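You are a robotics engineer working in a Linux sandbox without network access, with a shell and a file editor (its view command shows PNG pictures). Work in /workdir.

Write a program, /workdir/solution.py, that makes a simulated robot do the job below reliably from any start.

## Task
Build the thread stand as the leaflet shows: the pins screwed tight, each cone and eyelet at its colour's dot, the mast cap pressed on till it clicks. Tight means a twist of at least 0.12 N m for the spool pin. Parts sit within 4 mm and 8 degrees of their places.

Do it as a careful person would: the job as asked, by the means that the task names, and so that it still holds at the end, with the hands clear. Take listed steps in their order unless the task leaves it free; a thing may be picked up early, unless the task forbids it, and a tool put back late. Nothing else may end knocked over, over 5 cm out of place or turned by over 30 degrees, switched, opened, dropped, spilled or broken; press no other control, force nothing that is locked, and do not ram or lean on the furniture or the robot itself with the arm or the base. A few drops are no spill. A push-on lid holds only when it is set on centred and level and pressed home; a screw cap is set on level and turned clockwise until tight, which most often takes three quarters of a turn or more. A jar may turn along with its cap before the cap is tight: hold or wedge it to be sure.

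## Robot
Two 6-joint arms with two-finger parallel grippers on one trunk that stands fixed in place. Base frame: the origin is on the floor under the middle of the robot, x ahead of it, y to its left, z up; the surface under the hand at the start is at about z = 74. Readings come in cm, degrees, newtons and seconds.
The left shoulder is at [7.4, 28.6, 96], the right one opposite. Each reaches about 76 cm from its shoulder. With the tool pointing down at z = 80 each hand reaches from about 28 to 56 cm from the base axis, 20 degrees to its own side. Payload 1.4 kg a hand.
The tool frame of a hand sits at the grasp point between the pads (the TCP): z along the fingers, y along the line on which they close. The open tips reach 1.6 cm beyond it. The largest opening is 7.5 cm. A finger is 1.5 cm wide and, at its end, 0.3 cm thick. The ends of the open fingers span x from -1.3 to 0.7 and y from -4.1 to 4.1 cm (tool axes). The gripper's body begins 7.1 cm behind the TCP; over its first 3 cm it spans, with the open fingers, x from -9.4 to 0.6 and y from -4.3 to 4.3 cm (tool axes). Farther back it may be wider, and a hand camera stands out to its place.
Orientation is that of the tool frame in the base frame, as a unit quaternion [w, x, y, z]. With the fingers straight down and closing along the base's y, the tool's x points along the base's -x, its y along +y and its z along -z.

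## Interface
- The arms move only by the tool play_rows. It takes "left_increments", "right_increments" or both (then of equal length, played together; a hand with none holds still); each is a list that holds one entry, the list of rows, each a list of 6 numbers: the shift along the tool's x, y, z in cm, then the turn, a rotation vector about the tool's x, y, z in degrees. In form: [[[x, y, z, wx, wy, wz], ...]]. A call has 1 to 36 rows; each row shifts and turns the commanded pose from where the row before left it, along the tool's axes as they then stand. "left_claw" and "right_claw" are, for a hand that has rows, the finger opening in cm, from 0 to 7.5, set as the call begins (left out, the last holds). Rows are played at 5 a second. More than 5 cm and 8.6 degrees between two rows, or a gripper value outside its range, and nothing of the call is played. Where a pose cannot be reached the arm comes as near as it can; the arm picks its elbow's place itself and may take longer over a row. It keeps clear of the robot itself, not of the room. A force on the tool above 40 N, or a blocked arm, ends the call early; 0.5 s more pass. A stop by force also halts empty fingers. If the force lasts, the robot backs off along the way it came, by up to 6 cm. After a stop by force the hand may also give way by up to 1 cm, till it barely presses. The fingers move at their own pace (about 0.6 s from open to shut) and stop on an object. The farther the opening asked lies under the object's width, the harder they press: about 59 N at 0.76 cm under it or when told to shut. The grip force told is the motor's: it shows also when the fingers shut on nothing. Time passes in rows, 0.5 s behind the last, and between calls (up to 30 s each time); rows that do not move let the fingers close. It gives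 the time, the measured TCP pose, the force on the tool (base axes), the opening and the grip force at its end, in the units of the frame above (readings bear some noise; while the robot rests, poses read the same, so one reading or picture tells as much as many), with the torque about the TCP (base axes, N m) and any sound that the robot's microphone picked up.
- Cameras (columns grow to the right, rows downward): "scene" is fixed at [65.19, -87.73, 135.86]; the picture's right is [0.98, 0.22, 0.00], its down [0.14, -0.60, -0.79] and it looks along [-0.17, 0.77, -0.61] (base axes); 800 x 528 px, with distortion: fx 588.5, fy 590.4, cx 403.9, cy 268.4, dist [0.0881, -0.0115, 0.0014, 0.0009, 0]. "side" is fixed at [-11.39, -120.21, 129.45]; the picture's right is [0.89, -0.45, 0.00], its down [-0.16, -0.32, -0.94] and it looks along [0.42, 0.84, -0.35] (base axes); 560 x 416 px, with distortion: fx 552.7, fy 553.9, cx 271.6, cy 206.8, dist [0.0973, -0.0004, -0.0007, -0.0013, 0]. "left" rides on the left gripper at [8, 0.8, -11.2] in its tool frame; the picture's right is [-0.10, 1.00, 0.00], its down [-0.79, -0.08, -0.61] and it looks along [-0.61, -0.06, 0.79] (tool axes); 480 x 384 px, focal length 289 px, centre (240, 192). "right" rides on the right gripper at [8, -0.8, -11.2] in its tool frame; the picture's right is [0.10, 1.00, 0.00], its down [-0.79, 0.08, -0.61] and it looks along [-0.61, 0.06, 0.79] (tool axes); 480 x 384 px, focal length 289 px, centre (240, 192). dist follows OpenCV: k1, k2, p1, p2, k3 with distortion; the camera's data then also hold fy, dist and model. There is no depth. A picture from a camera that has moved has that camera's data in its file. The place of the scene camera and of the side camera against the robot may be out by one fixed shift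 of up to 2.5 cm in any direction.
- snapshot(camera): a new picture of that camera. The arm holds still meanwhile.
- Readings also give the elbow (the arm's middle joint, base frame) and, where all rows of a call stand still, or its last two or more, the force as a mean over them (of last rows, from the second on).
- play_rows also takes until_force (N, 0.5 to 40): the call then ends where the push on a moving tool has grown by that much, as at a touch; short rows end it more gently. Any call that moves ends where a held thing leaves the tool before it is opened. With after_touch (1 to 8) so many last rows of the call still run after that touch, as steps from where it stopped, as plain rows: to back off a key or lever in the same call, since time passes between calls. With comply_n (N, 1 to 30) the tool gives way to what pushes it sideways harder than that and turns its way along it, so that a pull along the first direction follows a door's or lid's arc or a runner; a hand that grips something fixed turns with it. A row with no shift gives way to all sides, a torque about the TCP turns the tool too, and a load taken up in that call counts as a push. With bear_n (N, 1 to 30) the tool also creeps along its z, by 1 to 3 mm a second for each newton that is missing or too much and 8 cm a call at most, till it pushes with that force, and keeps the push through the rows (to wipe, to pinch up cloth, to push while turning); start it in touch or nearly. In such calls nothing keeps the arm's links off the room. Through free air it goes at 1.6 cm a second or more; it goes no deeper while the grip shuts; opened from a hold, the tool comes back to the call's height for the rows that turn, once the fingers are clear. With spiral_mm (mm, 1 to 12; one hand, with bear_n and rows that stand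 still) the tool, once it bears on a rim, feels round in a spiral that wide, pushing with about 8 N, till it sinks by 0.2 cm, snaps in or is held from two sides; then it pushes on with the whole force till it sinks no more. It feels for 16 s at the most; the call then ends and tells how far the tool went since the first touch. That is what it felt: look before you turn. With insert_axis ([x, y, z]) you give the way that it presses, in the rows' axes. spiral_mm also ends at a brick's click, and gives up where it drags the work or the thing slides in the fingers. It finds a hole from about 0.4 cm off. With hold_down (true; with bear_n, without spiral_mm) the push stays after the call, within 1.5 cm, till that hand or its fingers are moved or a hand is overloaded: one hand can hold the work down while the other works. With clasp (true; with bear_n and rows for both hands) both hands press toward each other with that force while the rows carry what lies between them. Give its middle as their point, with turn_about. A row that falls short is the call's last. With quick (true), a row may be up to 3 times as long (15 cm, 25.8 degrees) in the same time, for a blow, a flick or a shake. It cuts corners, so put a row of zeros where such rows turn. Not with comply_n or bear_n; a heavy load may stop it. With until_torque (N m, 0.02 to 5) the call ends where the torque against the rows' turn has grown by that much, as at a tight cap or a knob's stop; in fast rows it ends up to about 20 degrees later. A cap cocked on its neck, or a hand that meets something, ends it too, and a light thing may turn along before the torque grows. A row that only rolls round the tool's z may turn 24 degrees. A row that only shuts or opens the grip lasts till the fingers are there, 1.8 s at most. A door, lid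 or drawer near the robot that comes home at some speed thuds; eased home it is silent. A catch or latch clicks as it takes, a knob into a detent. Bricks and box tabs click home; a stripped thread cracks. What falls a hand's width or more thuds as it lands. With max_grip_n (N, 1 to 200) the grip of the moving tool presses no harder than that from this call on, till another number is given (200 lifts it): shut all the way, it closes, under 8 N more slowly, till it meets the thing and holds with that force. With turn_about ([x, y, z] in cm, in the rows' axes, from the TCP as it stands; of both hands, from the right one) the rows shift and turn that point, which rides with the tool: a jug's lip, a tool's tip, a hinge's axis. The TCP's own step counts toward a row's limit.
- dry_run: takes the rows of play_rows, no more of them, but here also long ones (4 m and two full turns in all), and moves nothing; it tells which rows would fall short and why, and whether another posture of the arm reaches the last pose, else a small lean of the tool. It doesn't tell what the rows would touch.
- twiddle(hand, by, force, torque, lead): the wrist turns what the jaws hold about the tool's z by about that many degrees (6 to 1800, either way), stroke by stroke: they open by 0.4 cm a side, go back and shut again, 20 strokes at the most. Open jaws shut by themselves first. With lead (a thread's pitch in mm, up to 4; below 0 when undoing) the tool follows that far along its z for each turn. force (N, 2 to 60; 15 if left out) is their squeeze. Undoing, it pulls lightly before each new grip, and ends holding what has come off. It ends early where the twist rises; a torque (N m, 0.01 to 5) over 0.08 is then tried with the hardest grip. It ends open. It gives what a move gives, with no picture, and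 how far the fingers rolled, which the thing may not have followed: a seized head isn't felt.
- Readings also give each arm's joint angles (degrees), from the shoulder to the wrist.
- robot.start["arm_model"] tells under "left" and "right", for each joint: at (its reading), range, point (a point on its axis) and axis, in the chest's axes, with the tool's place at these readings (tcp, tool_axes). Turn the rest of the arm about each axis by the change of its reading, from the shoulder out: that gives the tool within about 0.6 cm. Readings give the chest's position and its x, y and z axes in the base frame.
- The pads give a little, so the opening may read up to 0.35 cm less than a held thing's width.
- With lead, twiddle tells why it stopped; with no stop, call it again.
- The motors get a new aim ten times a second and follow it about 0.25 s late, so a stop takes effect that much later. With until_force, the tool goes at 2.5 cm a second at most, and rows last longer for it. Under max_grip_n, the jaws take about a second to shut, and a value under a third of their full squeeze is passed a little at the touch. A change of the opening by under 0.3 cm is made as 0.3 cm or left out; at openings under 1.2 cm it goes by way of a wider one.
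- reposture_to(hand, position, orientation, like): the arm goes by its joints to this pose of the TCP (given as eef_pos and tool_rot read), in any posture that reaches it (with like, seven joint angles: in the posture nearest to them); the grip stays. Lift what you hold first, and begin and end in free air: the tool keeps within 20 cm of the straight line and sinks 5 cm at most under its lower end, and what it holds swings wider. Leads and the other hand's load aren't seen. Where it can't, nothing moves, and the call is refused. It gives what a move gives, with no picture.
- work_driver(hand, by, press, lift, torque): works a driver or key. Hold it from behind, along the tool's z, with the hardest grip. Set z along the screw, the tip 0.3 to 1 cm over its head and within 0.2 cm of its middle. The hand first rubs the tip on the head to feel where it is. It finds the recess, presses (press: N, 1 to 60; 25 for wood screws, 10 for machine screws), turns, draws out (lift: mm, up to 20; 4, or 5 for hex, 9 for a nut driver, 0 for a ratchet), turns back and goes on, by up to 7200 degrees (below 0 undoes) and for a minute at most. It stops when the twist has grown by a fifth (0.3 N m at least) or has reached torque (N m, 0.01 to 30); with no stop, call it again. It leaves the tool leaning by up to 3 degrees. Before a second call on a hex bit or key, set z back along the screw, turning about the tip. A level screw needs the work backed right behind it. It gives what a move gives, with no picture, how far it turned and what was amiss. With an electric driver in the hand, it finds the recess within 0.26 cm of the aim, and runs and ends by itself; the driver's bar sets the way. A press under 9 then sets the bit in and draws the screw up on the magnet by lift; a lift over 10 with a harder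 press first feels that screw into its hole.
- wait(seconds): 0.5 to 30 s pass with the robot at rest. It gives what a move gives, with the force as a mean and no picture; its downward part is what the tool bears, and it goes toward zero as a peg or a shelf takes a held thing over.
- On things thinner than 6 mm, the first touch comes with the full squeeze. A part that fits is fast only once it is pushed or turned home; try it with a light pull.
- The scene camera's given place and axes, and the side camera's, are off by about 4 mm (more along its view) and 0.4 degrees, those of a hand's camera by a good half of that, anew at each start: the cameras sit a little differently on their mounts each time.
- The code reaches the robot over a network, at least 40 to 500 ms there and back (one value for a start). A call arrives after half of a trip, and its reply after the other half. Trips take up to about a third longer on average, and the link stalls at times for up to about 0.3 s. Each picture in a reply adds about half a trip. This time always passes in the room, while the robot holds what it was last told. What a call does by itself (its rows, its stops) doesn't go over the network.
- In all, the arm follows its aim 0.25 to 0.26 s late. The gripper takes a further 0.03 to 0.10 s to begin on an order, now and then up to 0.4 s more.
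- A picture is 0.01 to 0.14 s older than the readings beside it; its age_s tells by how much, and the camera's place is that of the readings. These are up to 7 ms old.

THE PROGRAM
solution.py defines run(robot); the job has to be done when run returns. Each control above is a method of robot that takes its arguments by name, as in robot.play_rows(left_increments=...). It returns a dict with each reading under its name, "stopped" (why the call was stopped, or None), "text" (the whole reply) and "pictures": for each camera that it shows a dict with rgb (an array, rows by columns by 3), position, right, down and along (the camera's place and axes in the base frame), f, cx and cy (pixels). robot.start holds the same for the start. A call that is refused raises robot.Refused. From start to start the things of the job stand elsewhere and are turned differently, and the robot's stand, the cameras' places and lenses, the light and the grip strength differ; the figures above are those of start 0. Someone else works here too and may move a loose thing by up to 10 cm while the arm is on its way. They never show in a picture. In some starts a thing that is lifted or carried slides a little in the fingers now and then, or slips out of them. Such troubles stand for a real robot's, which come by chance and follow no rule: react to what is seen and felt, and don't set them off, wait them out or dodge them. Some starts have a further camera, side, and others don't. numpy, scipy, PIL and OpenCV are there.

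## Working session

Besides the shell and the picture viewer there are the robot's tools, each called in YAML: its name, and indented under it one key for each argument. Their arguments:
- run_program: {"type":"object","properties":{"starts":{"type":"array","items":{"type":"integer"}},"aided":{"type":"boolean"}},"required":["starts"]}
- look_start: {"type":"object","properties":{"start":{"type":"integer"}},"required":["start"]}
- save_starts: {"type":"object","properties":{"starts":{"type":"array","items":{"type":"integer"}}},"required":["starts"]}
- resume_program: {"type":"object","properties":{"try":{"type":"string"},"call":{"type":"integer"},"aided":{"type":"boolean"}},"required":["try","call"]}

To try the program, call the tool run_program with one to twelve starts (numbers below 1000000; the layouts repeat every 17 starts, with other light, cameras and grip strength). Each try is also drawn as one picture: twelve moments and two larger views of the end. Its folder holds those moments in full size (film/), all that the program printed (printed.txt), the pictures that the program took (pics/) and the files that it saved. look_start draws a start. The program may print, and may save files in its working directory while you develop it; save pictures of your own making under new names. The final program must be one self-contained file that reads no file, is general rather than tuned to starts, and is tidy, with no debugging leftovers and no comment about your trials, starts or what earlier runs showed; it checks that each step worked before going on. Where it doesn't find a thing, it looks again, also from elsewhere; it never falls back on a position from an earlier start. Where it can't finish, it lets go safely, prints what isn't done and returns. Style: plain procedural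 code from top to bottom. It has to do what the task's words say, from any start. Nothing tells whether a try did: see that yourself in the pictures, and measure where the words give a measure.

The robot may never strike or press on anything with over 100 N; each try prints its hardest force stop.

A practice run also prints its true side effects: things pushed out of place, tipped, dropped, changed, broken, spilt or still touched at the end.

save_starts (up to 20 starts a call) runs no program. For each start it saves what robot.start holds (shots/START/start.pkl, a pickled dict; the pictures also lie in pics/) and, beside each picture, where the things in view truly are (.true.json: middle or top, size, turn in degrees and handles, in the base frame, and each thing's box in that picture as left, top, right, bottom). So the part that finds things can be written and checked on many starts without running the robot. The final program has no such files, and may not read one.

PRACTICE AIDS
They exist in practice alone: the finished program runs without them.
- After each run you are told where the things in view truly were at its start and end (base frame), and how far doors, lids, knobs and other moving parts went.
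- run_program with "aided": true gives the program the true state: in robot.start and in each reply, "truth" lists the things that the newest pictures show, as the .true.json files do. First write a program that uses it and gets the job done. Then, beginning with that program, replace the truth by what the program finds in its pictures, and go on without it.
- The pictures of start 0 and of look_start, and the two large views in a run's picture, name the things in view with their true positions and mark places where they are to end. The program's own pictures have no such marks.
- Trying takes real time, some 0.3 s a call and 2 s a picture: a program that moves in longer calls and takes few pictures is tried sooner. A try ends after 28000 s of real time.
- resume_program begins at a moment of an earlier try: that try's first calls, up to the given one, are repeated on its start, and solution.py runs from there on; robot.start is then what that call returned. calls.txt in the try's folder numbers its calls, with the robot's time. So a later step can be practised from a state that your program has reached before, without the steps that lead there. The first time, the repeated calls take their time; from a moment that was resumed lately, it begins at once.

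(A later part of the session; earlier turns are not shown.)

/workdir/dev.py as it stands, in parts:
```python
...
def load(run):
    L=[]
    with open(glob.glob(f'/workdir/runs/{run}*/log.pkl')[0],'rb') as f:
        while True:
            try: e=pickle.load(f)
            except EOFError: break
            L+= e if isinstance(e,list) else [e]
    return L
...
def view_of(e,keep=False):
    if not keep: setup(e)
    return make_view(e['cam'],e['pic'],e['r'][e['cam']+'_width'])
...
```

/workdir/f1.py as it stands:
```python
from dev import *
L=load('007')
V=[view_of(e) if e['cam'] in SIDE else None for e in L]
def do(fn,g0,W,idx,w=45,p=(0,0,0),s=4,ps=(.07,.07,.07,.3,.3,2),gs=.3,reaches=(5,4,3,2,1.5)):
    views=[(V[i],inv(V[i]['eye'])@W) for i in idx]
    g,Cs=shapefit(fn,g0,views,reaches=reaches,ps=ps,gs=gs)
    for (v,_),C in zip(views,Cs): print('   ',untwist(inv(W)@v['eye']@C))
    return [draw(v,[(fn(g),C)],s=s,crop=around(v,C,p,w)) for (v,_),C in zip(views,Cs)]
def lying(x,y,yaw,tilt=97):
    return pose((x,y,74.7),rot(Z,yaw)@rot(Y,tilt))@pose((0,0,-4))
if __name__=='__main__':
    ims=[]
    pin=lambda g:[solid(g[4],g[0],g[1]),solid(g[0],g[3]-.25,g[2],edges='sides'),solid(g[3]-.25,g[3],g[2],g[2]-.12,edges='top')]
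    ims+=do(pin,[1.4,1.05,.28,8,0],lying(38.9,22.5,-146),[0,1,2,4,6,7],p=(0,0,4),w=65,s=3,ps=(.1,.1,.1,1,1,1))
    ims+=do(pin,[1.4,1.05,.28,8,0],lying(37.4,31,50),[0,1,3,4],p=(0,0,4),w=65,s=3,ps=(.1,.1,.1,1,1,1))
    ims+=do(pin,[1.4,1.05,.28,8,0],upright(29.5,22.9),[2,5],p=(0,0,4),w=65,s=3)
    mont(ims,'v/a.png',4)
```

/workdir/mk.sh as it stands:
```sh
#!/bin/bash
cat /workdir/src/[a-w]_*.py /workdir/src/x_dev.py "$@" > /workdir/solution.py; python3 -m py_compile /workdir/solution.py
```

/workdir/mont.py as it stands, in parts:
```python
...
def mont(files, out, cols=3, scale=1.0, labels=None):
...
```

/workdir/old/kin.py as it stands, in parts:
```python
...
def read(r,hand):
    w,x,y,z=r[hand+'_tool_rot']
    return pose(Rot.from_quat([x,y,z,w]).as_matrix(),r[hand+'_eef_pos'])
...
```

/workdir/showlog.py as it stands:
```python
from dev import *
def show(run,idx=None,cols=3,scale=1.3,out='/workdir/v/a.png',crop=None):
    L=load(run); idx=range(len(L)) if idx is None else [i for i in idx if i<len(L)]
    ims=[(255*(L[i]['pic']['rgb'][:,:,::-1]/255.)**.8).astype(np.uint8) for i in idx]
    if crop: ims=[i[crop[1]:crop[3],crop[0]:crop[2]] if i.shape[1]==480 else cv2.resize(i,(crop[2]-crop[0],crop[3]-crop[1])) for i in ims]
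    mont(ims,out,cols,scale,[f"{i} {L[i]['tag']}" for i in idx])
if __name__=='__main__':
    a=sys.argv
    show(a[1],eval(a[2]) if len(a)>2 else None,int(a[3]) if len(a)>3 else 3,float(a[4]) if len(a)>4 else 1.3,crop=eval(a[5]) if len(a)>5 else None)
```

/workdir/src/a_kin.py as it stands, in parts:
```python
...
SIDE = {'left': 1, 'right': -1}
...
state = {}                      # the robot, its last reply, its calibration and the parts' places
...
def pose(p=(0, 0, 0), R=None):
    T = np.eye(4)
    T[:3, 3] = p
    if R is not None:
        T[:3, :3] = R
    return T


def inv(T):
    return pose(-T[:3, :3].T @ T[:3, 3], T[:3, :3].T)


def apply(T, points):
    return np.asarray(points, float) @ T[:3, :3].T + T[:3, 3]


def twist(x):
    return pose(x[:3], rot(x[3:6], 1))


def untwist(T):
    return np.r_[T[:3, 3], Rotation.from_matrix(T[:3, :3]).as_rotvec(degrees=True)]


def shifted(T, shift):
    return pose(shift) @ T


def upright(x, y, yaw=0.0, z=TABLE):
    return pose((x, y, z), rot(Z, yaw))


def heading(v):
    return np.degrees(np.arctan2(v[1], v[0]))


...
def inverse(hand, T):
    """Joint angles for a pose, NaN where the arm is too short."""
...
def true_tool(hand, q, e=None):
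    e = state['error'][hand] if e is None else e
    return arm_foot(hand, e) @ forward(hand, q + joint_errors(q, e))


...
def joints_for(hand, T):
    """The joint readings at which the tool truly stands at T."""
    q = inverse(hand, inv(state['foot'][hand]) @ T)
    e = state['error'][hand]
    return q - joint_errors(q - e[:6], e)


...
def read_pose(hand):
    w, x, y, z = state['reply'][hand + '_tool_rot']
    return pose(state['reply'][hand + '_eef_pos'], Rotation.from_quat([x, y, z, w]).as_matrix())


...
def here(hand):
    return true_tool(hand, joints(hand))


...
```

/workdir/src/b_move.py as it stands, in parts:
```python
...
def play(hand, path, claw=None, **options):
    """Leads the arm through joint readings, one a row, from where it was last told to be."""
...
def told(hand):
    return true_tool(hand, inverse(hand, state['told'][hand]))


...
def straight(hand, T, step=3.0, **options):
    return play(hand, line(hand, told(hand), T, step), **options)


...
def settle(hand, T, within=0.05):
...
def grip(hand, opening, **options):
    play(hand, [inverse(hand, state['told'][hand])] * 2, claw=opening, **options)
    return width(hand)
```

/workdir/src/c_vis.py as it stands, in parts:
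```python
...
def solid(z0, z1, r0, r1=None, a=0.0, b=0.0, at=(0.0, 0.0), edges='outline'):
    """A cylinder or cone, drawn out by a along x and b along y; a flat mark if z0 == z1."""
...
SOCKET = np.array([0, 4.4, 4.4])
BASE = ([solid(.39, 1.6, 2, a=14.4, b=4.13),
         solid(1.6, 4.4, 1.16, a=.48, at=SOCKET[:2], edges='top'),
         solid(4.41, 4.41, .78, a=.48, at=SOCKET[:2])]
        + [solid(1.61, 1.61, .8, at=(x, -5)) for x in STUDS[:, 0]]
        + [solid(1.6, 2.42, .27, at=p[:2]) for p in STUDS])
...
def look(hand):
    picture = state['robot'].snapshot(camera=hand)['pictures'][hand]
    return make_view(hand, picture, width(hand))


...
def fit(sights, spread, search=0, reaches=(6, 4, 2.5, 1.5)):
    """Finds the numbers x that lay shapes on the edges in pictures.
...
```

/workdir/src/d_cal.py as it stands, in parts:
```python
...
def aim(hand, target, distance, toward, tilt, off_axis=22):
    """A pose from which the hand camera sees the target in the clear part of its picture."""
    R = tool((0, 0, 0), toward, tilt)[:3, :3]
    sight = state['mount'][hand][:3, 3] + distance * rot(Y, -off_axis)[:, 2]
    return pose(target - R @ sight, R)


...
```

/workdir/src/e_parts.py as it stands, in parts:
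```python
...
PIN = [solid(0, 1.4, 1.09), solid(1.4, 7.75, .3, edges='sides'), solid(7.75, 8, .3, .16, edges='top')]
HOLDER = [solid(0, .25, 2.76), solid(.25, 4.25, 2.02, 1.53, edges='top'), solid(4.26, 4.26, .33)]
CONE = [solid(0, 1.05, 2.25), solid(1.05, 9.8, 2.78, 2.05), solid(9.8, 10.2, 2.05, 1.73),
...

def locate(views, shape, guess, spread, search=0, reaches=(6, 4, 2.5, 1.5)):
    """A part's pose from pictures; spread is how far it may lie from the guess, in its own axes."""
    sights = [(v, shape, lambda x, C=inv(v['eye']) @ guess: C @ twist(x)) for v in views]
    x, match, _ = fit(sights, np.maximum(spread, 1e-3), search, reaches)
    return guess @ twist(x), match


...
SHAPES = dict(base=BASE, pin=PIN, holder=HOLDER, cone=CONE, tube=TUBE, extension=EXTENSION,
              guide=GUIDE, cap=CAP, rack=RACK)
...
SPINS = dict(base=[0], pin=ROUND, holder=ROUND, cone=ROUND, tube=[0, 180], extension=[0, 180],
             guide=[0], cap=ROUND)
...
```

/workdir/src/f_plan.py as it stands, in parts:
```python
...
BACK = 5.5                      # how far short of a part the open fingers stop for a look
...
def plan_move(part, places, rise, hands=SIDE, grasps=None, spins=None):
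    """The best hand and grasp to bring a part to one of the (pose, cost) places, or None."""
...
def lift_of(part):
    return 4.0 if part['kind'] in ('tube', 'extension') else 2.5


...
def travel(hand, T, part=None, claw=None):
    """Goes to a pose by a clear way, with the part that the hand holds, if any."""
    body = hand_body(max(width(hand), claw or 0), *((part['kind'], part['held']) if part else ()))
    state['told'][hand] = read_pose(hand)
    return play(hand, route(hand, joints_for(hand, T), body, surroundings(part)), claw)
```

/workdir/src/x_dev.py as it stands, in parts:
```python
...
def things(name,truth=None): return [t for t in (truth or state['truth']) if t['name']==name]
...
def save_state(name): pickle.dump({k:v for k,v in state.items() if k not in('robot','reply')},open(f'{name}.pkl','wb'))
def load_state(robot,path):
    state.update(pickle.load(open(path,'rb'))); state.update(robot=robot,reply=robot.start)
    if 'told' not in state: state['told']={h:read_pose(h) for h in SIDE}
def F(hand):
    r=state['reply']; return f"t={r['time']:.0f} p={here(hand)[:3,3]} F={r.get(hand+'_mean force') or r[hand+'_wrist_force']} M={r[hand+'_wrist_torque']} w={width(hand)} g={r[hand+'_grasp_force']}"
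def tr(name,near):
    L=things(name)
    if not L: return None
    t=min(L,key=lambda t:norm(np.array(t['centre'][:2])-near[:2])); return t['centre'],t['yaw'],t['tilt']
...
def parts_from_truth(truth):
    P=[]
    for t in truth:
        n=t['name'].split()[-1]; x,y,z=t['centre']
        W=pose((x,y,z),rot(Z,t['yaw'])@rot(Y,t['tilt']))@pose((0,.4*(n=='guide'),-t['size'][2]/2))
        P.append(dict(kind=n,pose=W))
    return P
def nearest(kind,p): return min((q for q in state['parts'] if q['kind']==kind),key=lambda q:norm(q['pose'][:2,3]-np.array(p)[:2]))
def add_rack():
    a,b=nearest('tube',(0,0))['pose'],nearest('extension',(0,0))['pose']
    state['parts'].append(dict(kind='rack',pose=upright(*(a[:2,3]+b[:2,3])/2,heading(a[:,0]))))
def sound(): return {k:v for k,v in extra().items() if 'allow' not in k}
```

View /workdir/v/a.png

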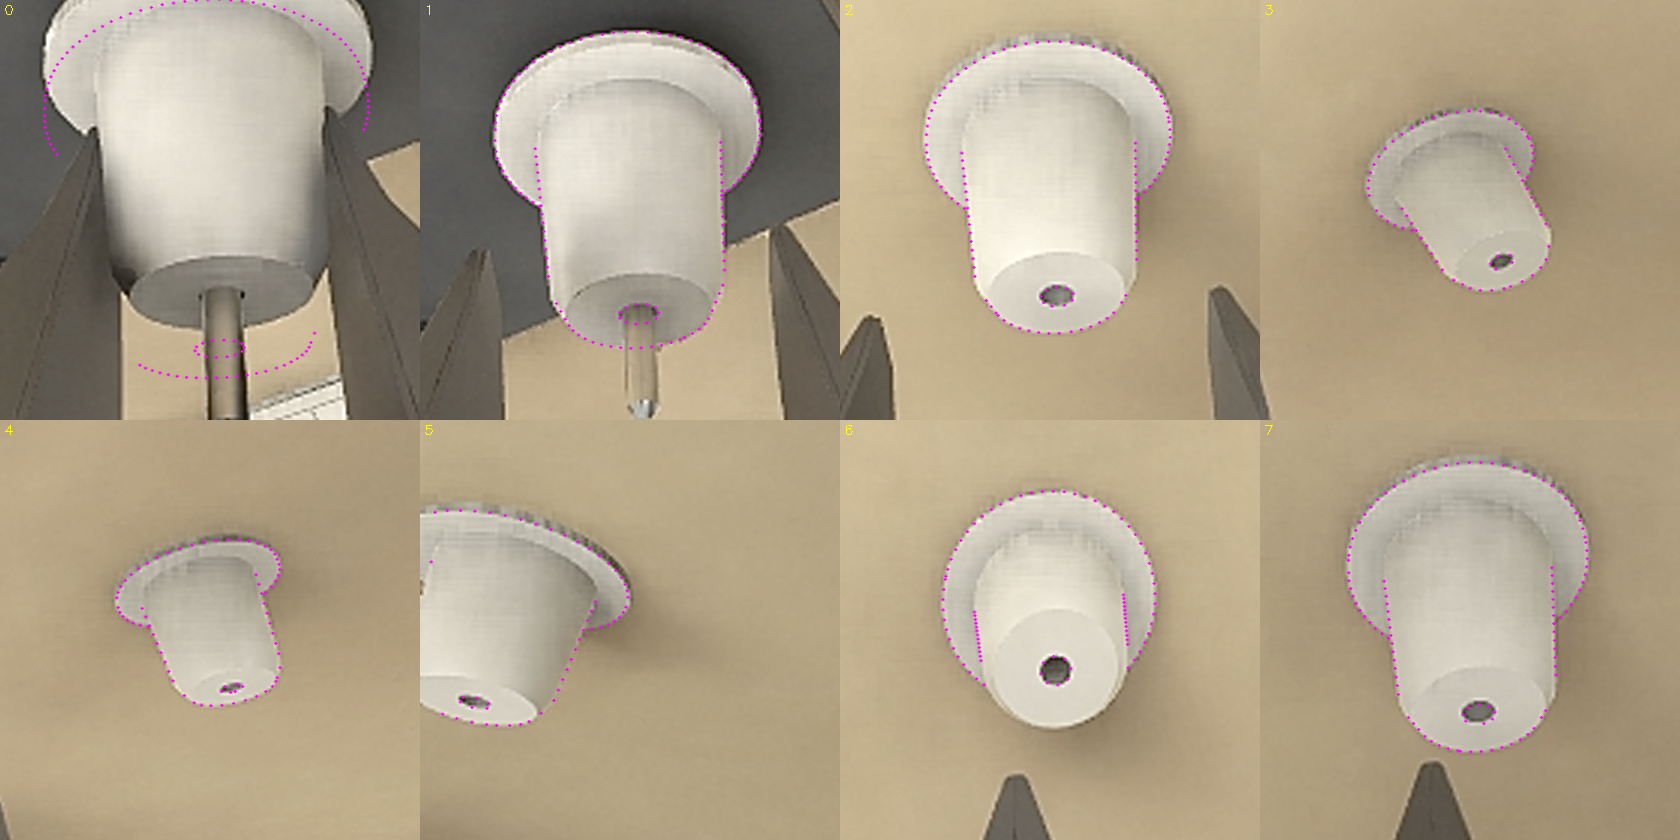

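```bash
cd /workdir && python3 showlog.py 013 "range(8)" 4 1.7 "(100,0,380,280)"
```

```text
(no output)
```

View /workdir/v/a.png

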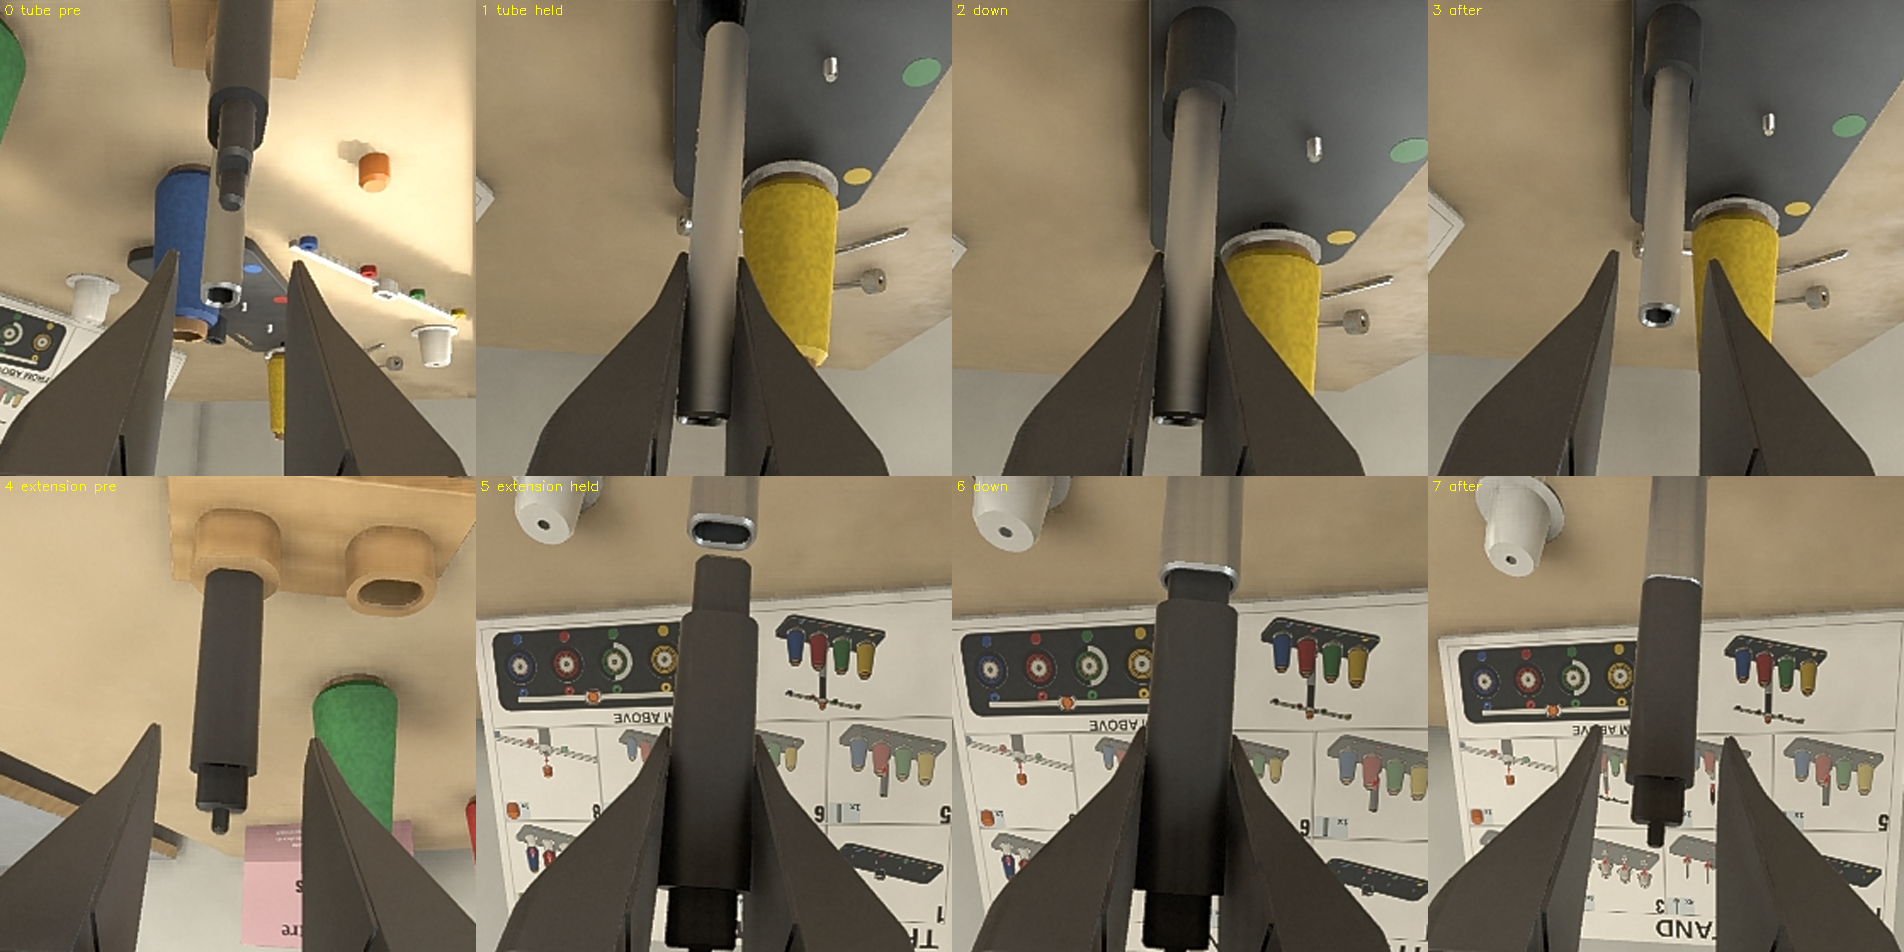

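```bash
cd /workdir && cat > f2.py <<'EOF'
import f1
from f1 import *
L2=load('013'); n=len(V); V.extend(view_of(e) for e in L2)
ims=[]
ext=lambda g:[solid(0,.3,g[0]-.15,g[0],a=.5,edges='foot'),solid(.3,g[1],g[0],a=.5,edges='sides'),solid(g[1],g[2],g[3],a=.5),solid(g[2],g[4],g[5],a=.5,edges='top'),solid(g[4],g[6],g[7],edges='top')]
g0=[.45,2.4,10.4,.7,11.8,.37,12.6,.25]
M=upright(51.6,-.08,-91,75.6)
ims+=do(ext,g0,upright(51.6,-.08,-91,89.6),[n+5],p=(0,0,3),w=70,s=4,ps=(.15,.15,.15,.5,.5,1),reaches=(8,5,4,3,2,1.5),gs=.1)
ext2=lambda g:ext(g)[2:]
ims+=do(ext2,g0,upright(51.6,-.08,-91,85.7),[n+7],p=(0,0,8),w=70,s=4,ps=(.15,.15,.15,.5,.5,1),reaches=(8,5,4,3,2,1.5),gs=.1)
ims+=do(ext2,g0,upright(30.2,-39.6,-119,74.8),[n+4,n,21],p=(0,0,9),w=70,s=4,ps=(.15,.15,.15,.5,.5,1),reaches=(8,5,4,3,2,1.5),gs=.1)
tube=lambda g:[solid(3,g[0],g[1],a=.5,edges='top'),solid(g[0]+.01,g[0]+.01,g[2],a=.5)]
ims+=do(tube,[12.5,.7,.52],M,[n+5,n+3],p=(0,0,12),w=35,s=8,ps=(.2,.2,.15,.2,.2,1),reaches=(8,6,4,3,2,1.5),gs=.03)
mont(ims,'v/a.png',4,.8)
EOF
python3 f2.py
```

```text
g [ 0.4   2.46 10.4   0.72 11.81  0.39 12.6   0.25] med res [0.14]
    [-0.03 -0.1  -0.06 -0.02  0.17  0.04]
g [ 0.45  2.43 10.39  0.69 11.81  0.39 12.6   0.28] med res [0.17]
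    [-0.1   0.    0.07  0.16  0.14 -0.08]
g [ 0.45  2.4  10.42  0.68 11.81  0.39 12.6   0.28] med res [0.12 0.26 0.09]
    [ 0.21 -0.01  0.07  0.03 -0.1  -0.04]
    [ 0.15  0.05  0.01 -0.1   0.39 -0.13]
    [ 0.04  0.14 -0.02  0.17 -0.1   0.01]
g [12.49  0.7   0.45] med res [0.46 0.25]
    [ 0.07  0.19 -0.05 -0.04  0.01 -0.01]
    [ 0.13  0.18 -0.07  0.24  0.03 -0.41]
```

View /workdir/v/a.png

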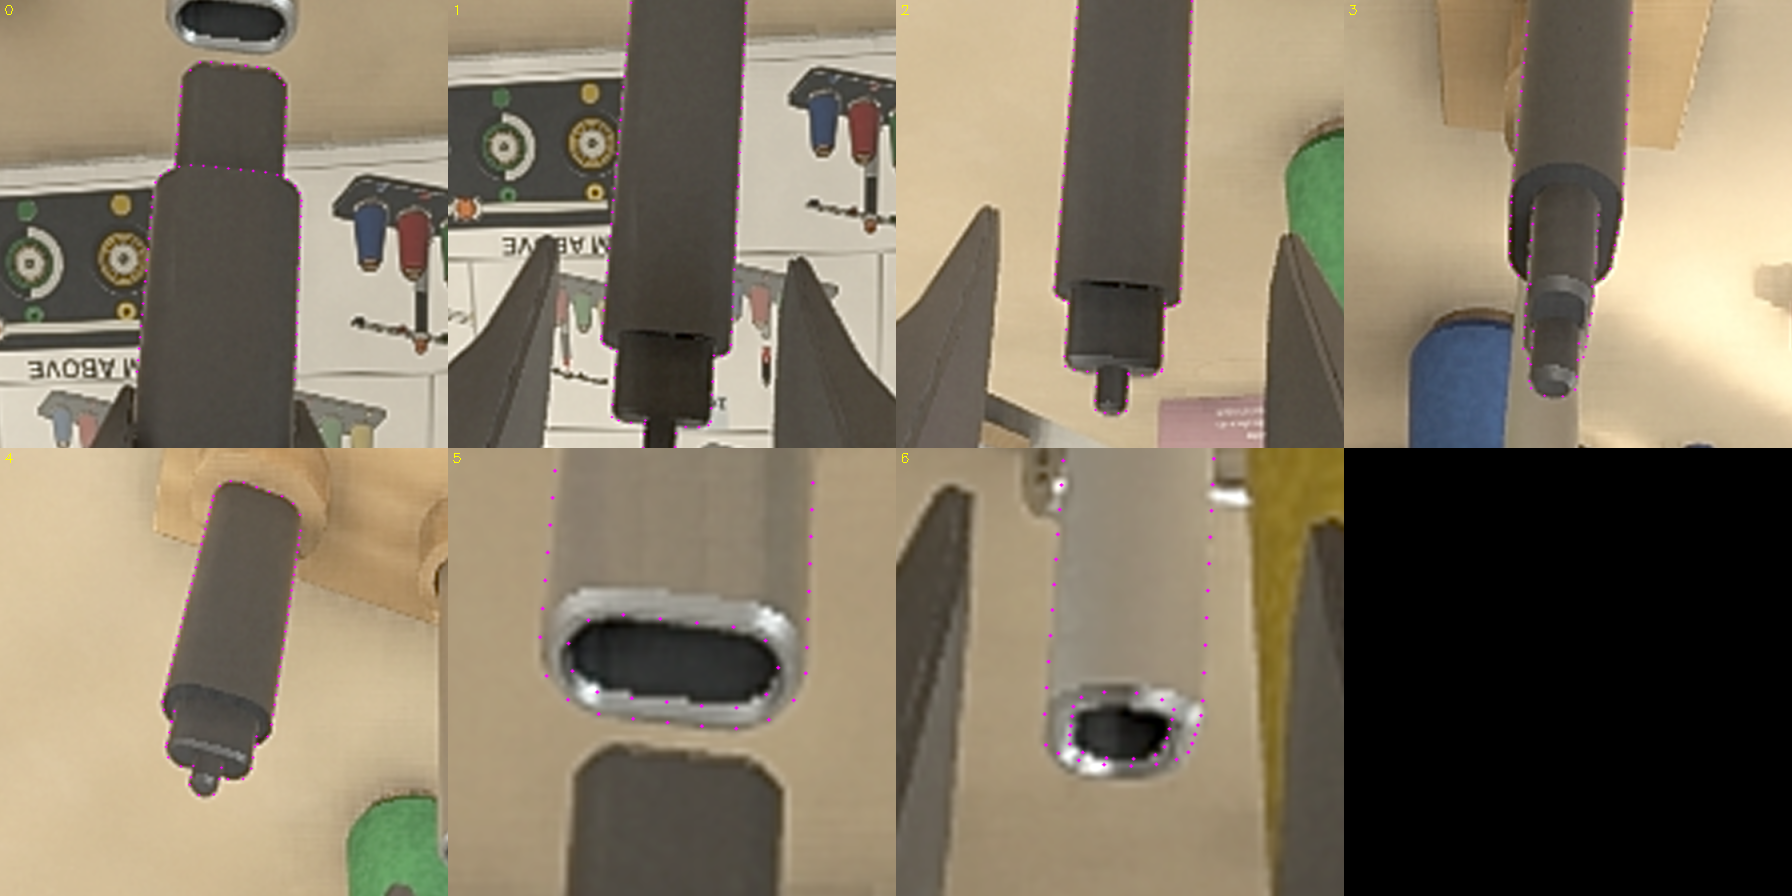

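```bash
cd /workdir
python3 - <<'EOF'
s=open('/workdir/src/e_parts.py').read()
a=s.index('HOLDER ='); b=s.index('CONE =')
s=s[:a]+'''HOLDER = [solid(0, .32, 2.74), solid(.33, .33, 2.74), solid(.32, 3.72, 1.95, 1.68, edges='sides'),
          solid(3.72, 4.38, 1.68, 1.37, edges='sides'), solid(4.39, 4.39, 1.37), solid(4.39, 4.39, .36)]
'''+s[b:]
a=s.index('TUBE ='); b=s.index('GUIDE =')
s=s[:a]+'''TUBE = [solid(0, 12.5, .69, a=.5), solid(12.51, 12.51, .45, a=.5)]
EXTENSION = [solid(0, .3, .26, .41, a=.5, edges='foot'), solid(.3, 2.4, .41, a=.5, edges='sides'),
             solid(2.4, 10.4, .7, a=.5), solid(10.4, 11.8, .38, a=.5, edges='top'),
             solid(11.8, 12.6, .27, edges='top')]
'''+s[b:]
s=s.replace('''def locate(''','''def posed(shape, T, edges=True):
    """A shape at a pose; without edges it only hides things."""
    return [dict(s, lo=apply(T, s['lo']), hi=apply(T, s['hi']), planes=s['planes'] @ inv(T),
                 edges=s['edges'] if edges else None) for s in shape if edges or not s['flat']]


def locate(''')
open('/workdir/src/e_parts.py','w').write(s)
EOF
cat > src/tlib.py <<'EOF'
def take(part,plan,force=200):
    h,g=plan['hand'],plan['grasp']; G=plan['turn']@g['pose']
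    print(part['kind'],h,'cost',round(plan['cost'],1),'q',joints_for(h,part['pose']@G),joints_for(h,plan['place']@g['pose']))
    travel(h,part['pose']@G@pose(-BACK*Z),claw=g['across']+2)
    v=look(h,part['kind']+' pre'); W,m=locate([v],SHAPES[part['kind']],part['pose'],[.5,.5,.05,0,0,3*(len(SPINS[part['kind']])<3)],search=6)
    print(' seen',untwist(inv(part['pose'])@W),round(m,2)); part['pose']=W
    straight(h,W@G,step=1); settle(h,W@G,.1); part['held']=inv(here(h))@W@plan['turn']; grip(h,0,max_grip_n=force); print(' ',F(h))
    straight(h,shifted(told(h),lift_of(part)*Z),step=1); print(' ',F(h))
def inhand(h,part):
    v=look(h,part['kind']+' held'); T=true_tool(h,v['q']); C=inv(v['eye'])@T
    x,m,_=fit([(v,SHAPES[part['kind']],lambda x:C@twist(x)@part['held'])],[.2,.1,.2,.5,2,.5],search=4)
    print(' held',x,round(m,2)); part['held']=twist(x)@part['held']; return v
def put(part,plan,rise,levels,target,**kw):
    h=plan['hand']; P=plan['place']
    travel(h,shifted(P,rise*Z)@inv(part['held']),part); settle(h,shifted(P,rise*Z)@inv(part['held'])); v=inhand(h,part)
    W=target['pose']; shape=SHAPES[target['kind']]+posed(SHAPES[part['kind']],inv(W)@here(h)@part['held'],False)
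    W2,m=locate([v],shape,W,[.2,.2,.15,.4,.4,.5],search=4); print(' target',untwist(inv(W)@W2),round(m,2))
    P=shifted(P,(W2@inv(W)@P)[:3,3]-P[:3,3])
    T=P@inv(part['held']); settle(h,shifted(T,rise*Z))
    for z in levels:
        straight(h,shifted(T,z*Z),step=.4,**kw); print('  ',z,(here(h)@part['held'])[:3,3]-P[:3,3],F(h).split(']',1)[1],sound())
    look(h,'down'); straight(h,T); grip(h,plan['grasp']['across']+1.2); part['pose']=P
    straight(h,told(h)@pose(-BACK*Z),step=1); look(h,'after')
EOF
cat > src/t9.py <<'EOF'
def run(robot):
    load_state(robot,'/workdir/runs/013_start15/s.pkl'); state['told']={k:read_pose(k) for k in SIDE}
    B=state['base']; M=B@pose(SOCKET); E=nearest('extension',(0,0))
    p=nearest('guide',(0,0)); plan=plan_move(p,[(shifted(M,(96.1-78.4)*Z),0)],3.4,['right'])
    take(p,plan); put(p,plan,3.4,[2.2,1.6,1,.5,0,-.4],E,until_force=6); t=tr('thread guide',M[:3,3]); print(t)
    p=nearest('cap',(0,0)); plan=plan_move(p,[(shifted(M,(97.5-78.4)*Z),0)],2,['right'])
    take(p,plan); put(p,plan,2,[.9,.5,.2,0,-.3,-.6,-1,-1.5,-2,-2.5],E); print(tr('thread stand base',M[:3,3]),tr('mast extension',M[:3,3]),tr('thread guide',M[:3,3]))
    save_state('s'); print([t for t in state['truth'] if 'cap' in t['name']])
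EOF
./mk.sh src/tlib.py src/t9.py; tail -1 runs/013_start15/calls.txt
```

```text
260 464.6 s snapshot
```

resume_program:
  try: "013_start15"
  call: 260
  aided: true

```text
start 15: the program crashed; ended at 465 s after 0 calls; force stops 0; side effects: none; picture: runs/014_start15/film.png
truly, at the start (base frame, cm): thread stand base middle [47.2, 0.0, 76.2], turned -91.0 degrees; cone holder middle [61.5, -10.2, 76.2], turned -152.0 degrees; thread cone middle [57.4, -45.2, 79.5], turned 27.0 degrees; cone holder middle [28.7, 16.1, 76.2], turned 18.0 degrees; thread cone middle [45.6, -37.9, 79.5], turned -11.0 degrees; cone holder middle [42.3, 48.1, 76.2], turned 10.0 degrees; thread cone middle [72.4, -28.5, 79.5], turned 56.0 degrees; cone holder middle [54.6, 32.9, 76.2], turned 2.0 degrees; thread cone middle [41.5, -23.0, 79.5], turned 24.0 degrees; mast tube middle [33.2, -34.0, 81.0], turned -119.0 degrees; mast extension middle [30.2, -39.6, 81.1], turned -119.0 degrees; thread guide middle [31.7, -1.7, 74.7], turned -63.0 degrees; spool pin middle [49.5, 21.3, 74.7], turned 157.0 degrees; spool pin middle [38.9, 22.5, 74.7], turned -146.0 degrees; spool pin middle [29.5, 22.9, 78.0], turned -109.0 degrees; spool pin middle [37.4, 31.0, 74.7], turned 50.0 degrees
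truly, at the end (base frame, cm): thread stand base middle [47.2, 0.0, 76.2], turned -91.0 degrees; cone holder middle [61.5, -10.2, 76.2], turned -152.0 degrees; thread cone middle [46.7, 12.0, 82.8], turned 74.0 degrees; cone holder middle [28.7, 16.1, 76.2], turned 18.0 degrees; thread cone middle [45.6, -37.9, 79.5], turned -11.0 degrees; cone holder middle [42.3, 48.1, 76.2], turned 10.0 degrees; thread cone middle [72.4, -28.5, 79.5], turned 56.0 degrees; cone holder middle [46.7, 12.0, 79.2], turned -34.0 degrees; thread cone middle [41.5, -23.0, 79.5], turned 24.0 degrees; mast tube middle [51.6, -0.1, 81.8], turned -91.0 degrees; mast extension middle [51.6, -0.1, 92.0], turned -91.0 degrees; thread guide middle [31.7, -1.7, 74.7], turned -63.0 degrees; spool pin middle [49.5, 21.3, 74.7], turned 157.0 degrees; spool pin middle [38.9, 22.5, 74.7], turned -146.0 degrees; spool pin middle [46.7, 12.0, 79.6], turned -116.0 degrees; spool pin middle [37.4, 31.0, 74.7], turned 50.0 degrees
Traceback (most recent call last):
  File "solution.py", line 869, in run
    take(p,plan); put(p,plan,3.4,[2.2,1.6,1,.5,0,-.4],E,until_force=6); t=tr('thread guide',M[:3,3]); print(t)
    ~~~~^^^^^^^^
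  File "solution.py", line 843, in take
    h,g=plan['hand'],plan['grasp']; G=plan['turn']@g['pose']
        ~~~~^^^^^^^^
TypeError: 'NoneType' object is not subscriptable
```

```bash
cd /workdir && head -16 runs/014_start15/printed.txt | cut -c1-200; python3 showlog.py 014 "range(8)" 4 1.7 "(100,0,380,280)"
```

```text
Traceback (most recent call last):
  File "solution.py", line 869, in run
    take(p,plan); put(p,plan,3.4,[2.2,1.6,1,.5,0,-.4],E,until_force=6); t=tr('thread guide',M[:3,3]); print(t)
    ~~~~^^^^^^^^
  File "solution.py", line 843, in take
    h,g=plan['hand'],plan['grasp']; G=plan['turn']@g['pose']
        ~~~~^^^^^^^^
TypeError: 'NoneType' object is not subscriptableTraceback (most recent call last):
  File "/workdir/showlog.py", line 9, in <module>
    show(a[1],eval(a[2]) if len(a)>2 else None,int(a[3]) if len(a)>3 else 3,float(a[4]) if len(a)>4 else 1.3,crop=eval(a[5]) if len(a)>5 else None)
    ~~~~^^^^^^^^^^^^^^^^^^^^^^^^^^^^^^^^^^^^^^^^^^^^^^^^^^^^^^^^^^^^^^^^^^^^^^^^^^^^^^^^^^^^^^^^^^^^^^^^^^^^^^^^^^^^^^^^^^^^^^^^^^^^^^^^^^^^^^^^^^^
  File "/workdir/showlog.py", line 3, in show
    L=load(run); idx=range(len(L)) if idx is None else [i for i in idx if i<len(L)]
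  File "/workdir/dev.py", line 8, in load
    with open(glob.glob(f'/workdir/runs/{run}*/log.pkl')[0],'rb') as f:
              ~~~~~~~~~~~~~~~~~~~~~~~~~~~~~~~~~~~~~~~~~~^^^
IndexError: list index out of range
```

View /workdir/v/a.png

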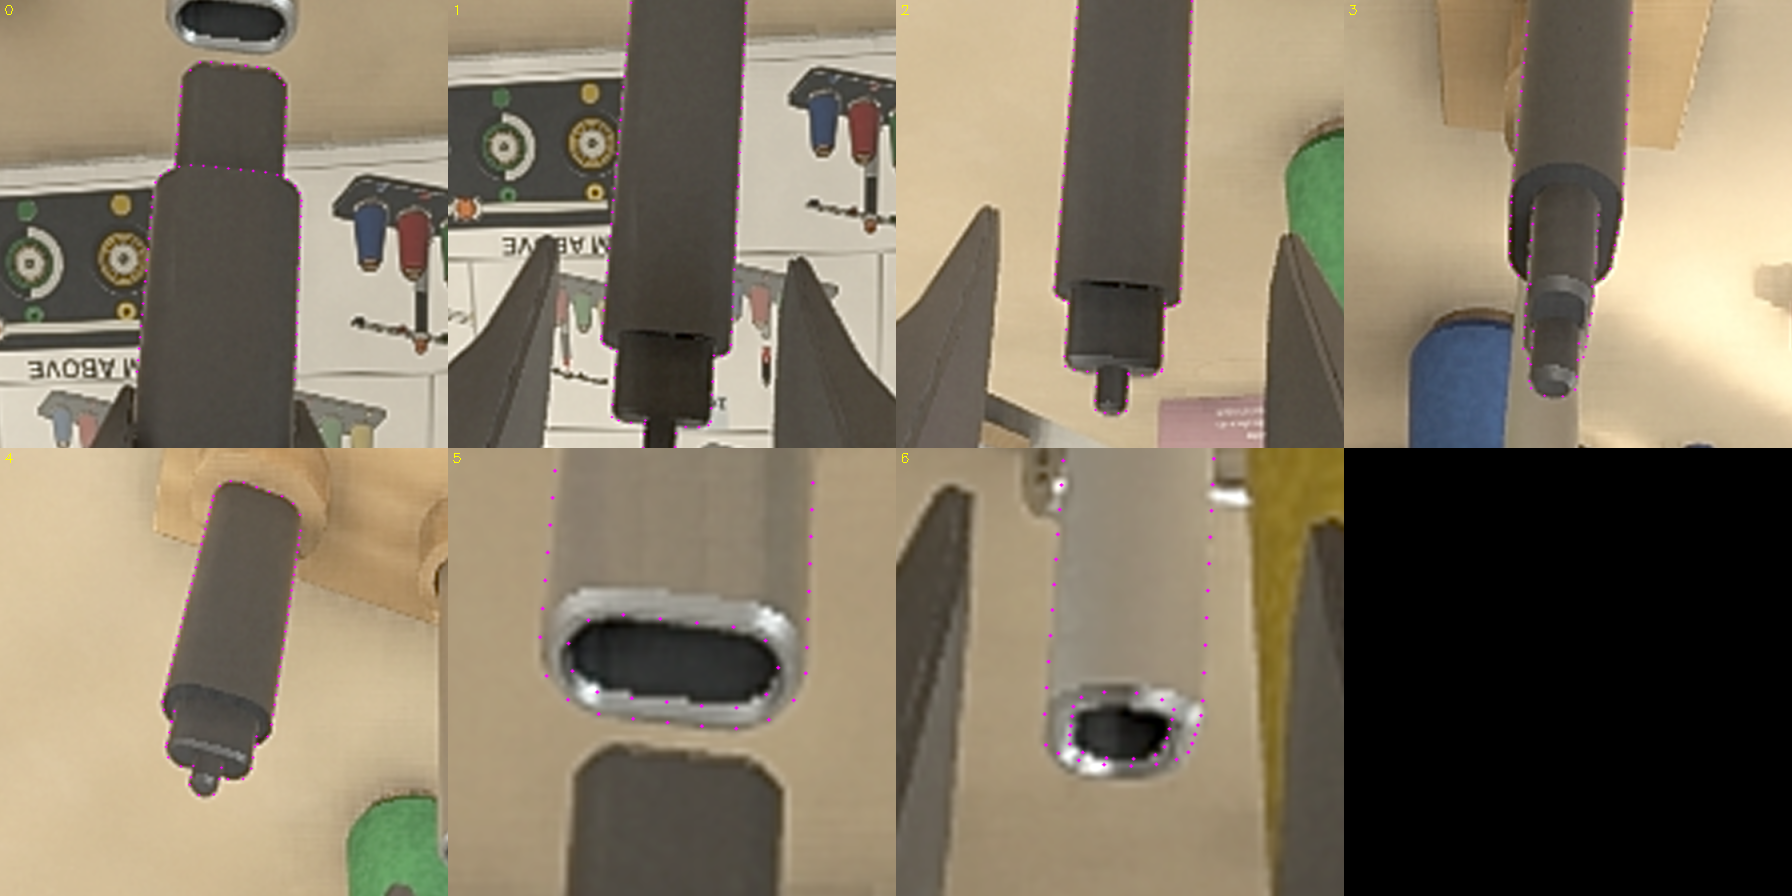

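```bash
cd /workdir && cat > src/t9.py <<'EOF'
def run(robot):
    load_state(robot,'/workdir/runs/006_start15/cal.pkl'); state['told']={k:read_pose(k) for k in SIDE}
    state['parts']=parts_from_truth(state['truth0']); add_rack(); state['parts'].append(dict(kind='cap',pose=upright(29.9,-21.5)))
    b=nearest('base',(0,0)); b['pose']=state['base']
    plan=plan_move(b,[(upright(43.5,-2.5,-65),0)],2,['right']); h='right'
    take(b,plan); look(h,'lifted'); play(h,[inverse(h,state['told'][h])]*4); print(F(h),tr('thread stand base',np.zeros(2)))
    T=plan['place']@inv(b['held']); straight(h,shifted(T,2.5*Z),step=1); look(h,'moved'); print(F(h),tr('thread stand base',np.zeros(2)))
    straight(h,T,step=.5); print(F(h)); grip(h,4.5); straight(h,told(h)@pose(-BACK*Z)); b['pose']=plan['place']
    travel(h,aim(h,b['pose'][:3,3],32,20,15),claw=0); v=look(h,'base'); B,m=locate([v],BASE,b['pose'],[1,1,.05,0,0,2],search=15)
    print(B[:2,3],heading(B[:,0]),m,tr('thread stand base',np.zeros(2))); b['pose']=B; state['base']=B
    p=nearest('tube',(0,0)); M=B@pose((0,4.4,1.6)); plan=plan_move(p,[(M,0)],4,['right'])
    take(p,plan); put(p,plan,4,[1.8,0,-.3],b,until_force=6); print(tr('mast tube',M[:3,3]))
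    E=nearest('extension',(0,0)); plan=plan_move(E,[(shifted(M,10.1*Z),0)],3.6,['right'])
    take(E,plan); put(E,plan,3.6,[1.4,0,-.3],p,until_force=6); print(tr('mast extension',M[:3,3]))
    p=nearest('guide',(0,0)); plan=plan_move(p,[(shifted(M,20.5*Z),0)],3.4,['right'])
    take(p,plan); put(p,plan,3.4,[1.6,1,.5,0,-.4],E,until_force=6); t=tr('thread guide',M[:3,3]); print(t)
    p=nearest('cap',(0,0)); plan=plan_move(p,[(shifted(M,21.9*Z),0)],2,['right'])
    take(p,plan); put(p,plan,2,[.9,.5,.2,0,-.3,-.6,-1,-1.5,-2,-2.5],E); print(tr('thread stand base',M[:3,3]),tr('mast extension',M[:3,3]),tr('thread guide',M[:3,3]))
    save_state('s'); print([t for t in state['truth'] if 'cap' in t['name']])
EOF
./mk.sh src/tlib.py src/t9.py
```

```text
(no output)
```

resume_program:
  try: "006_start15"
  call: 36
  aided: true

```text
start 15: the program crashed; ended at 138 s after 58 calls; force stops 0; side effects: none; picture: runs/015_start15/film.png
truly, at the start (base frame, cm): thread stand base middle [47.2, 0.0, 76.2], turned -91.0 degrees; cone holder middle [61.5, -10.2, 76.2], turned -152.0 degrees; thread cone middle [57.4, -45.2, 79.5], turned 27.0 degrees; cone holder middle [28.7, 16.1, 76.2], turned 18.0 degrees; thread cone middle [45.6, -37.9, 79.5], turned -11.0 degrees; cone holder middle [42.3, 48.1, 76.2], turned 10.0 degrees; thread cone middle [72.4, -28.5, 79.5], turned 56.0 degrees; cone holder middle [54.6, 32.9, 76.2], turned 2.0 degrees; thread cone middle [41.5, -23.0, 79.5], turned 24.0 degrees; mast tube middle [33.2, -34.0, 81.0], turned -119.0 degrees; mast extension middle [30.2, -39.6, 81.1], turned -119.0 degrees; thread guide middle [31.7, -1.7, 74.7], turned -63.0 degrees; spool pin middle [49.5, 21.3, 74.7], turned 157.0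 degrees; spool pin middle [38.9, 22.5, 74.7], turned -146.0 degrees; spool pin middle [29.5, 22.9, 78.0], turned -109.0 degrees; spool pin middle [37.4, 31.0, 74.7], turned 50.0 degrees
truly, at the end (base frame, cm): thread stand base middle [47.2, 0.0, 76.2], turned -91.0 degrees; cone holder middle [61.5, -10.2, 76.2], turned -152.0 degrees; thread cone middle [57.4, -45.2, 79.5], turned 27.0 degrees; cone holder middle [28.7, 16.1, 76.2], turned 18.0 degrees; thread cone middle [45.6, -37.9, 79.5], turned -11.0 degrees; cone holder middle [42.3, 48.1, 76.2], turned 10.0 degrees; thread cone middle [72.4, -28.5, 79.5], turned 56.0 degrees; cone holder middle [54.6, 32.9, 76.2], turned 2.0 degrees; thread cone middle [41.5, -23.0, 79.5], turned 24.0 degrees; mast tube middle [48.2, 0.3, 81.8], turned -65.0 degrees; mast extension middle [48.2, 0.3, 92.0], turned -64.0 degrees; thread guide middle [31.7, -1.7, 74.7], turned -63.0 degrees; spool pin middle [49.5, 21.3, 74.7], turned 157.0 degrees; spool pin middle [38.9, 22.5, 74.7], turned -146.0 degrees; spool pin middle [29.5, 22.9, 78.0], turned -109.0 degrees; spool pin middle [37.4, 31.0, 74.7], turned 50.0 degrees
.02] 0.92
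 target [-0.07  0.02  0.01 -0.02 -0.03 -0.  ] 0.9
  stopped: stopped in row 6 (right hand): the force on the tool changed by as much as was asked; the commanded pose now lies on the row's line, as far along as the tool got sound None
   1.4 [0.09 0.04 2.15]  F=[0.7, 1.0, -2.0] M=[0.02, -0.06, 0.0] w=2.3 g=53.3 {'stopped': "stopped in row 6 (right hand): the force on the tool changed by as much as was asked; the commanded pose now lies on the row's line, as far along as the tool got", 'stopped in row 6 (right hand)': "the force on the tool changed by as much as was asked; the commanded pose now lies on the row's line, as far along as the tool got"}
  stopped: stopped in row 2 (right hand): the force on the tool changed by as much as was asked; the commanded pose now lies on the row's line, as far along as the tool got sound None
   0 [0.08 0.02 2.1 ]  F=[-2.8, -1.1, -1.6] M=[-0.01, -0.01, 0.0] w=2.3 g=53.9 {'stopped': "stopped in row 2 (right hand): the force on the tool changed by as much as was asked; the commanded pose now lies on the row's line, as far along as the tool got", 'stopped in row 2 (right hand)': "the force on the tool changed by as much as was asked; the commanded pose now lies on the row's line, as far along as the tool got"}
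  stopped: stopped in row 2 (right hand): the force on the tool changed by as much as was asked; the commanded pose now lies on the row's line, as far along as the tool got sound None
   -0.3 [0.04 0.01 2.03]  F=[1.4, 1.8, -0.1] M=[-0.02, -0.03, -0.01] w=2.3 g=53.7 {'stopped': "stopped in row 2 (right hand): the force on the tool changed by as much as was asked; the commanded pose now lies on the row's line, as far along as the tool got", 'stopped in row 2 (right hand)': "the force on the tool changed by as much as was asked; the commanded pose now lies on the row's line, as far along as the tool got"}
([48.2, 0.3, 92.0], -64.0, 0)
Traceback (most recent call last):
  File "solution.py", line 880, in run
    take(p,plan); put(p,plan,3.4,[1.6,1,.5,0,-.4],E,until_force=6); t=tr('thread guide',M[:3,3]); print(t)
    ~~~~^^^^^^^^
  File "solution.py", line 843, in take
    h,g=plan['hand'],plan['grasp']; G=plan['turn']@g['pose']
        ~~~~^^^^^^^^
TypeError: 'NoneType' object is not subscriptable
```

```bash
cd /workdir && head -34 runs/015_start15/printed.txt | cut -c1-200; python3 showlog.py 015 "range(20)" 5 1.2 "(80,0,400,280)"
```

```text
base right cost 1.4 q [35.18 65.81 47.88 57.95  4.93 36.15] [35.93 52.79 73.21 43.85  0.83 10.89]
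 seen [ 0.09  0.03 -0.01 -0.    0.   -0.1 ] 0.84
  t=70 p=[47.14 -0.01 77.92] F=[0.75, 0.61, -0.02] M=[0.01, -0.01, 0.02] w=0.0 g=41.6
  t=71 p=[47.08 -0.09 80.19] F=[9.1, 7.0, -0.9] M=[-0.05, 0.03, 0.01] w=0.0 g=41.3
t=73 p=[47.05 -0.13 80.18] F=[4.39, 2.96, -0.34] M=[0.0, 0.01, 0.01] w=0.0 g=41.6 ([47.2, 0.0, 76.2], -91.0, 0)
t=75 p=[43.32 -2.61 80.48] F=[7.4, 7.0, -1.0] M=[-0.01, 0.03, -0.04] w=0.0 g=41.7 ([47.2, 0.0, 76.2], -91.0, 0)
t=77 p=[43.41 -2.62 78.13] F=[-5.5, -4.8, 1.9] M=[-0.04, 0.01, -0.04] w=0.0 g=41.1
[44.36 -1.65] -64.77628028096323 0.049241554 ([47.2, 0.0, 76.2], -91.0, 0)
tube right cost 4.0 q [ -2.59  -8.63 150.82   5.57  14.51  22.16] [36.78 38.01 87.82 19.32  5.72  9.9 ]
 seen [ 0.04  0.09  0.01 -0.   -0.    0.09] 0.69
  t=89 p=[ 32.99 -33.91  84.07] F=[0.27, -0.25, 0.34] M=[0.02, 0.02, -0.02] w=2.32 g=53.6
  t=91 p=[ 32.89 -33.83  87.97] F=[-3.5, -1.7, -2.4] M=[-0.01, -0.07, 0.07] w=2.32 g=53.7
 held [ 0.    0.07 -0.04  0.02 -0.72 -0.04] 0.87
 target [ 0.02 -0.   -0.   -0.    0.   -0.01] 0.02
   1.8 [-0.01  0.1   2.06]  F=[-0.7, 0.0, 0.9] M=[-0.05, 0.02, -0.01] w=2.32 g=54.1 {}
   0 [-0.02  0.14  0.21]  F=[-2.0, -1.4, 0.8] M=[-0.03, 0.0, 0.04] w=2.32 g=54.3 {}
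   -0.3 [0.02 0.12 0.01]  F=[-0.7, 0.0, 1.4] M=[-0.07, 0.01, 0.0] w=2.32 g=54.1 {}
([48.2, 0.3, 81.9], -65.0, 0)
extension right cost 4.2 q [-19.33  -9.41 157.87  -3.31   5.45   7.79] [36.65 33.33 76.43 35.38  5.65  9.79]
 seen [ 0.2   0.02 -0.   -0.   -0.   -0.23] 0.79
  t=119 p=[ 29.9  -39.67  82.12] F=[-0.5, 0.7, -0.57] M=[-0.01, -0.01, -0.08] w=2.3 g=53.7
  t=120 p=[ 29.81 -39.65  86.06] F=[3.4, -1.6, -2.0] M=[-0.01, -0.06, 0.03] w=2.3 g=53.6
 held [ 0.06  0.06  0.01  0.02  0.41 -0.02] 0.92
 target [-0.07  0.02  0.01 -0.02 -0.03 -0.  ] 0.9
  stopped: stopped in row 6 (right hand): the force on the tool changed by as much as was asked; the commanded pose now lies on the row's line, as far along as the tool got sound None
   1.4 [0.09 0.04 2.15]  F=[0.7, 1.0, -2.0] M=[0.02, -0.06, 0.0] w=2.3 g=53.3 {'stopped': "stopped in row 6 (right hand): the force on the tool changed by as much as was asked; the commanded pose now 
  stopped: stopped in row 2 (right hand): the force on the tool changed by as much as was asked; the commanded pose now lies on the row's line, as far along as the tool got sound None
   0 [0.08 0.02 2.1 ]  F=[-2.8, -1.1, -1.6] M=[-0.01, -0.01, 0.0] w=2.3 g=53.9 {'stopped': "stopped in row 2 (right hand): the force on the tool changed by as much as was asked; the commanded pose now
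  stopped: stopped in row 2 (right hand): the force on the tool changed by as much as was asked; the commanded pose now lies on the row's line, as far along as the tool got sound None
   -0.3 [0.04 0.01 2.03]  F=[1.4, 1.8, -0.1] M=[-0.02, -0.03, -0.01] w=2.3 g=53.7 {'stopped': "stopped in row 2 (right hand): the force on the tool changed by as much as was asked; the commanded pose 
([48.2, 0.3, 92.0], -64.0, 0)
Traceback (most recent call last):
```

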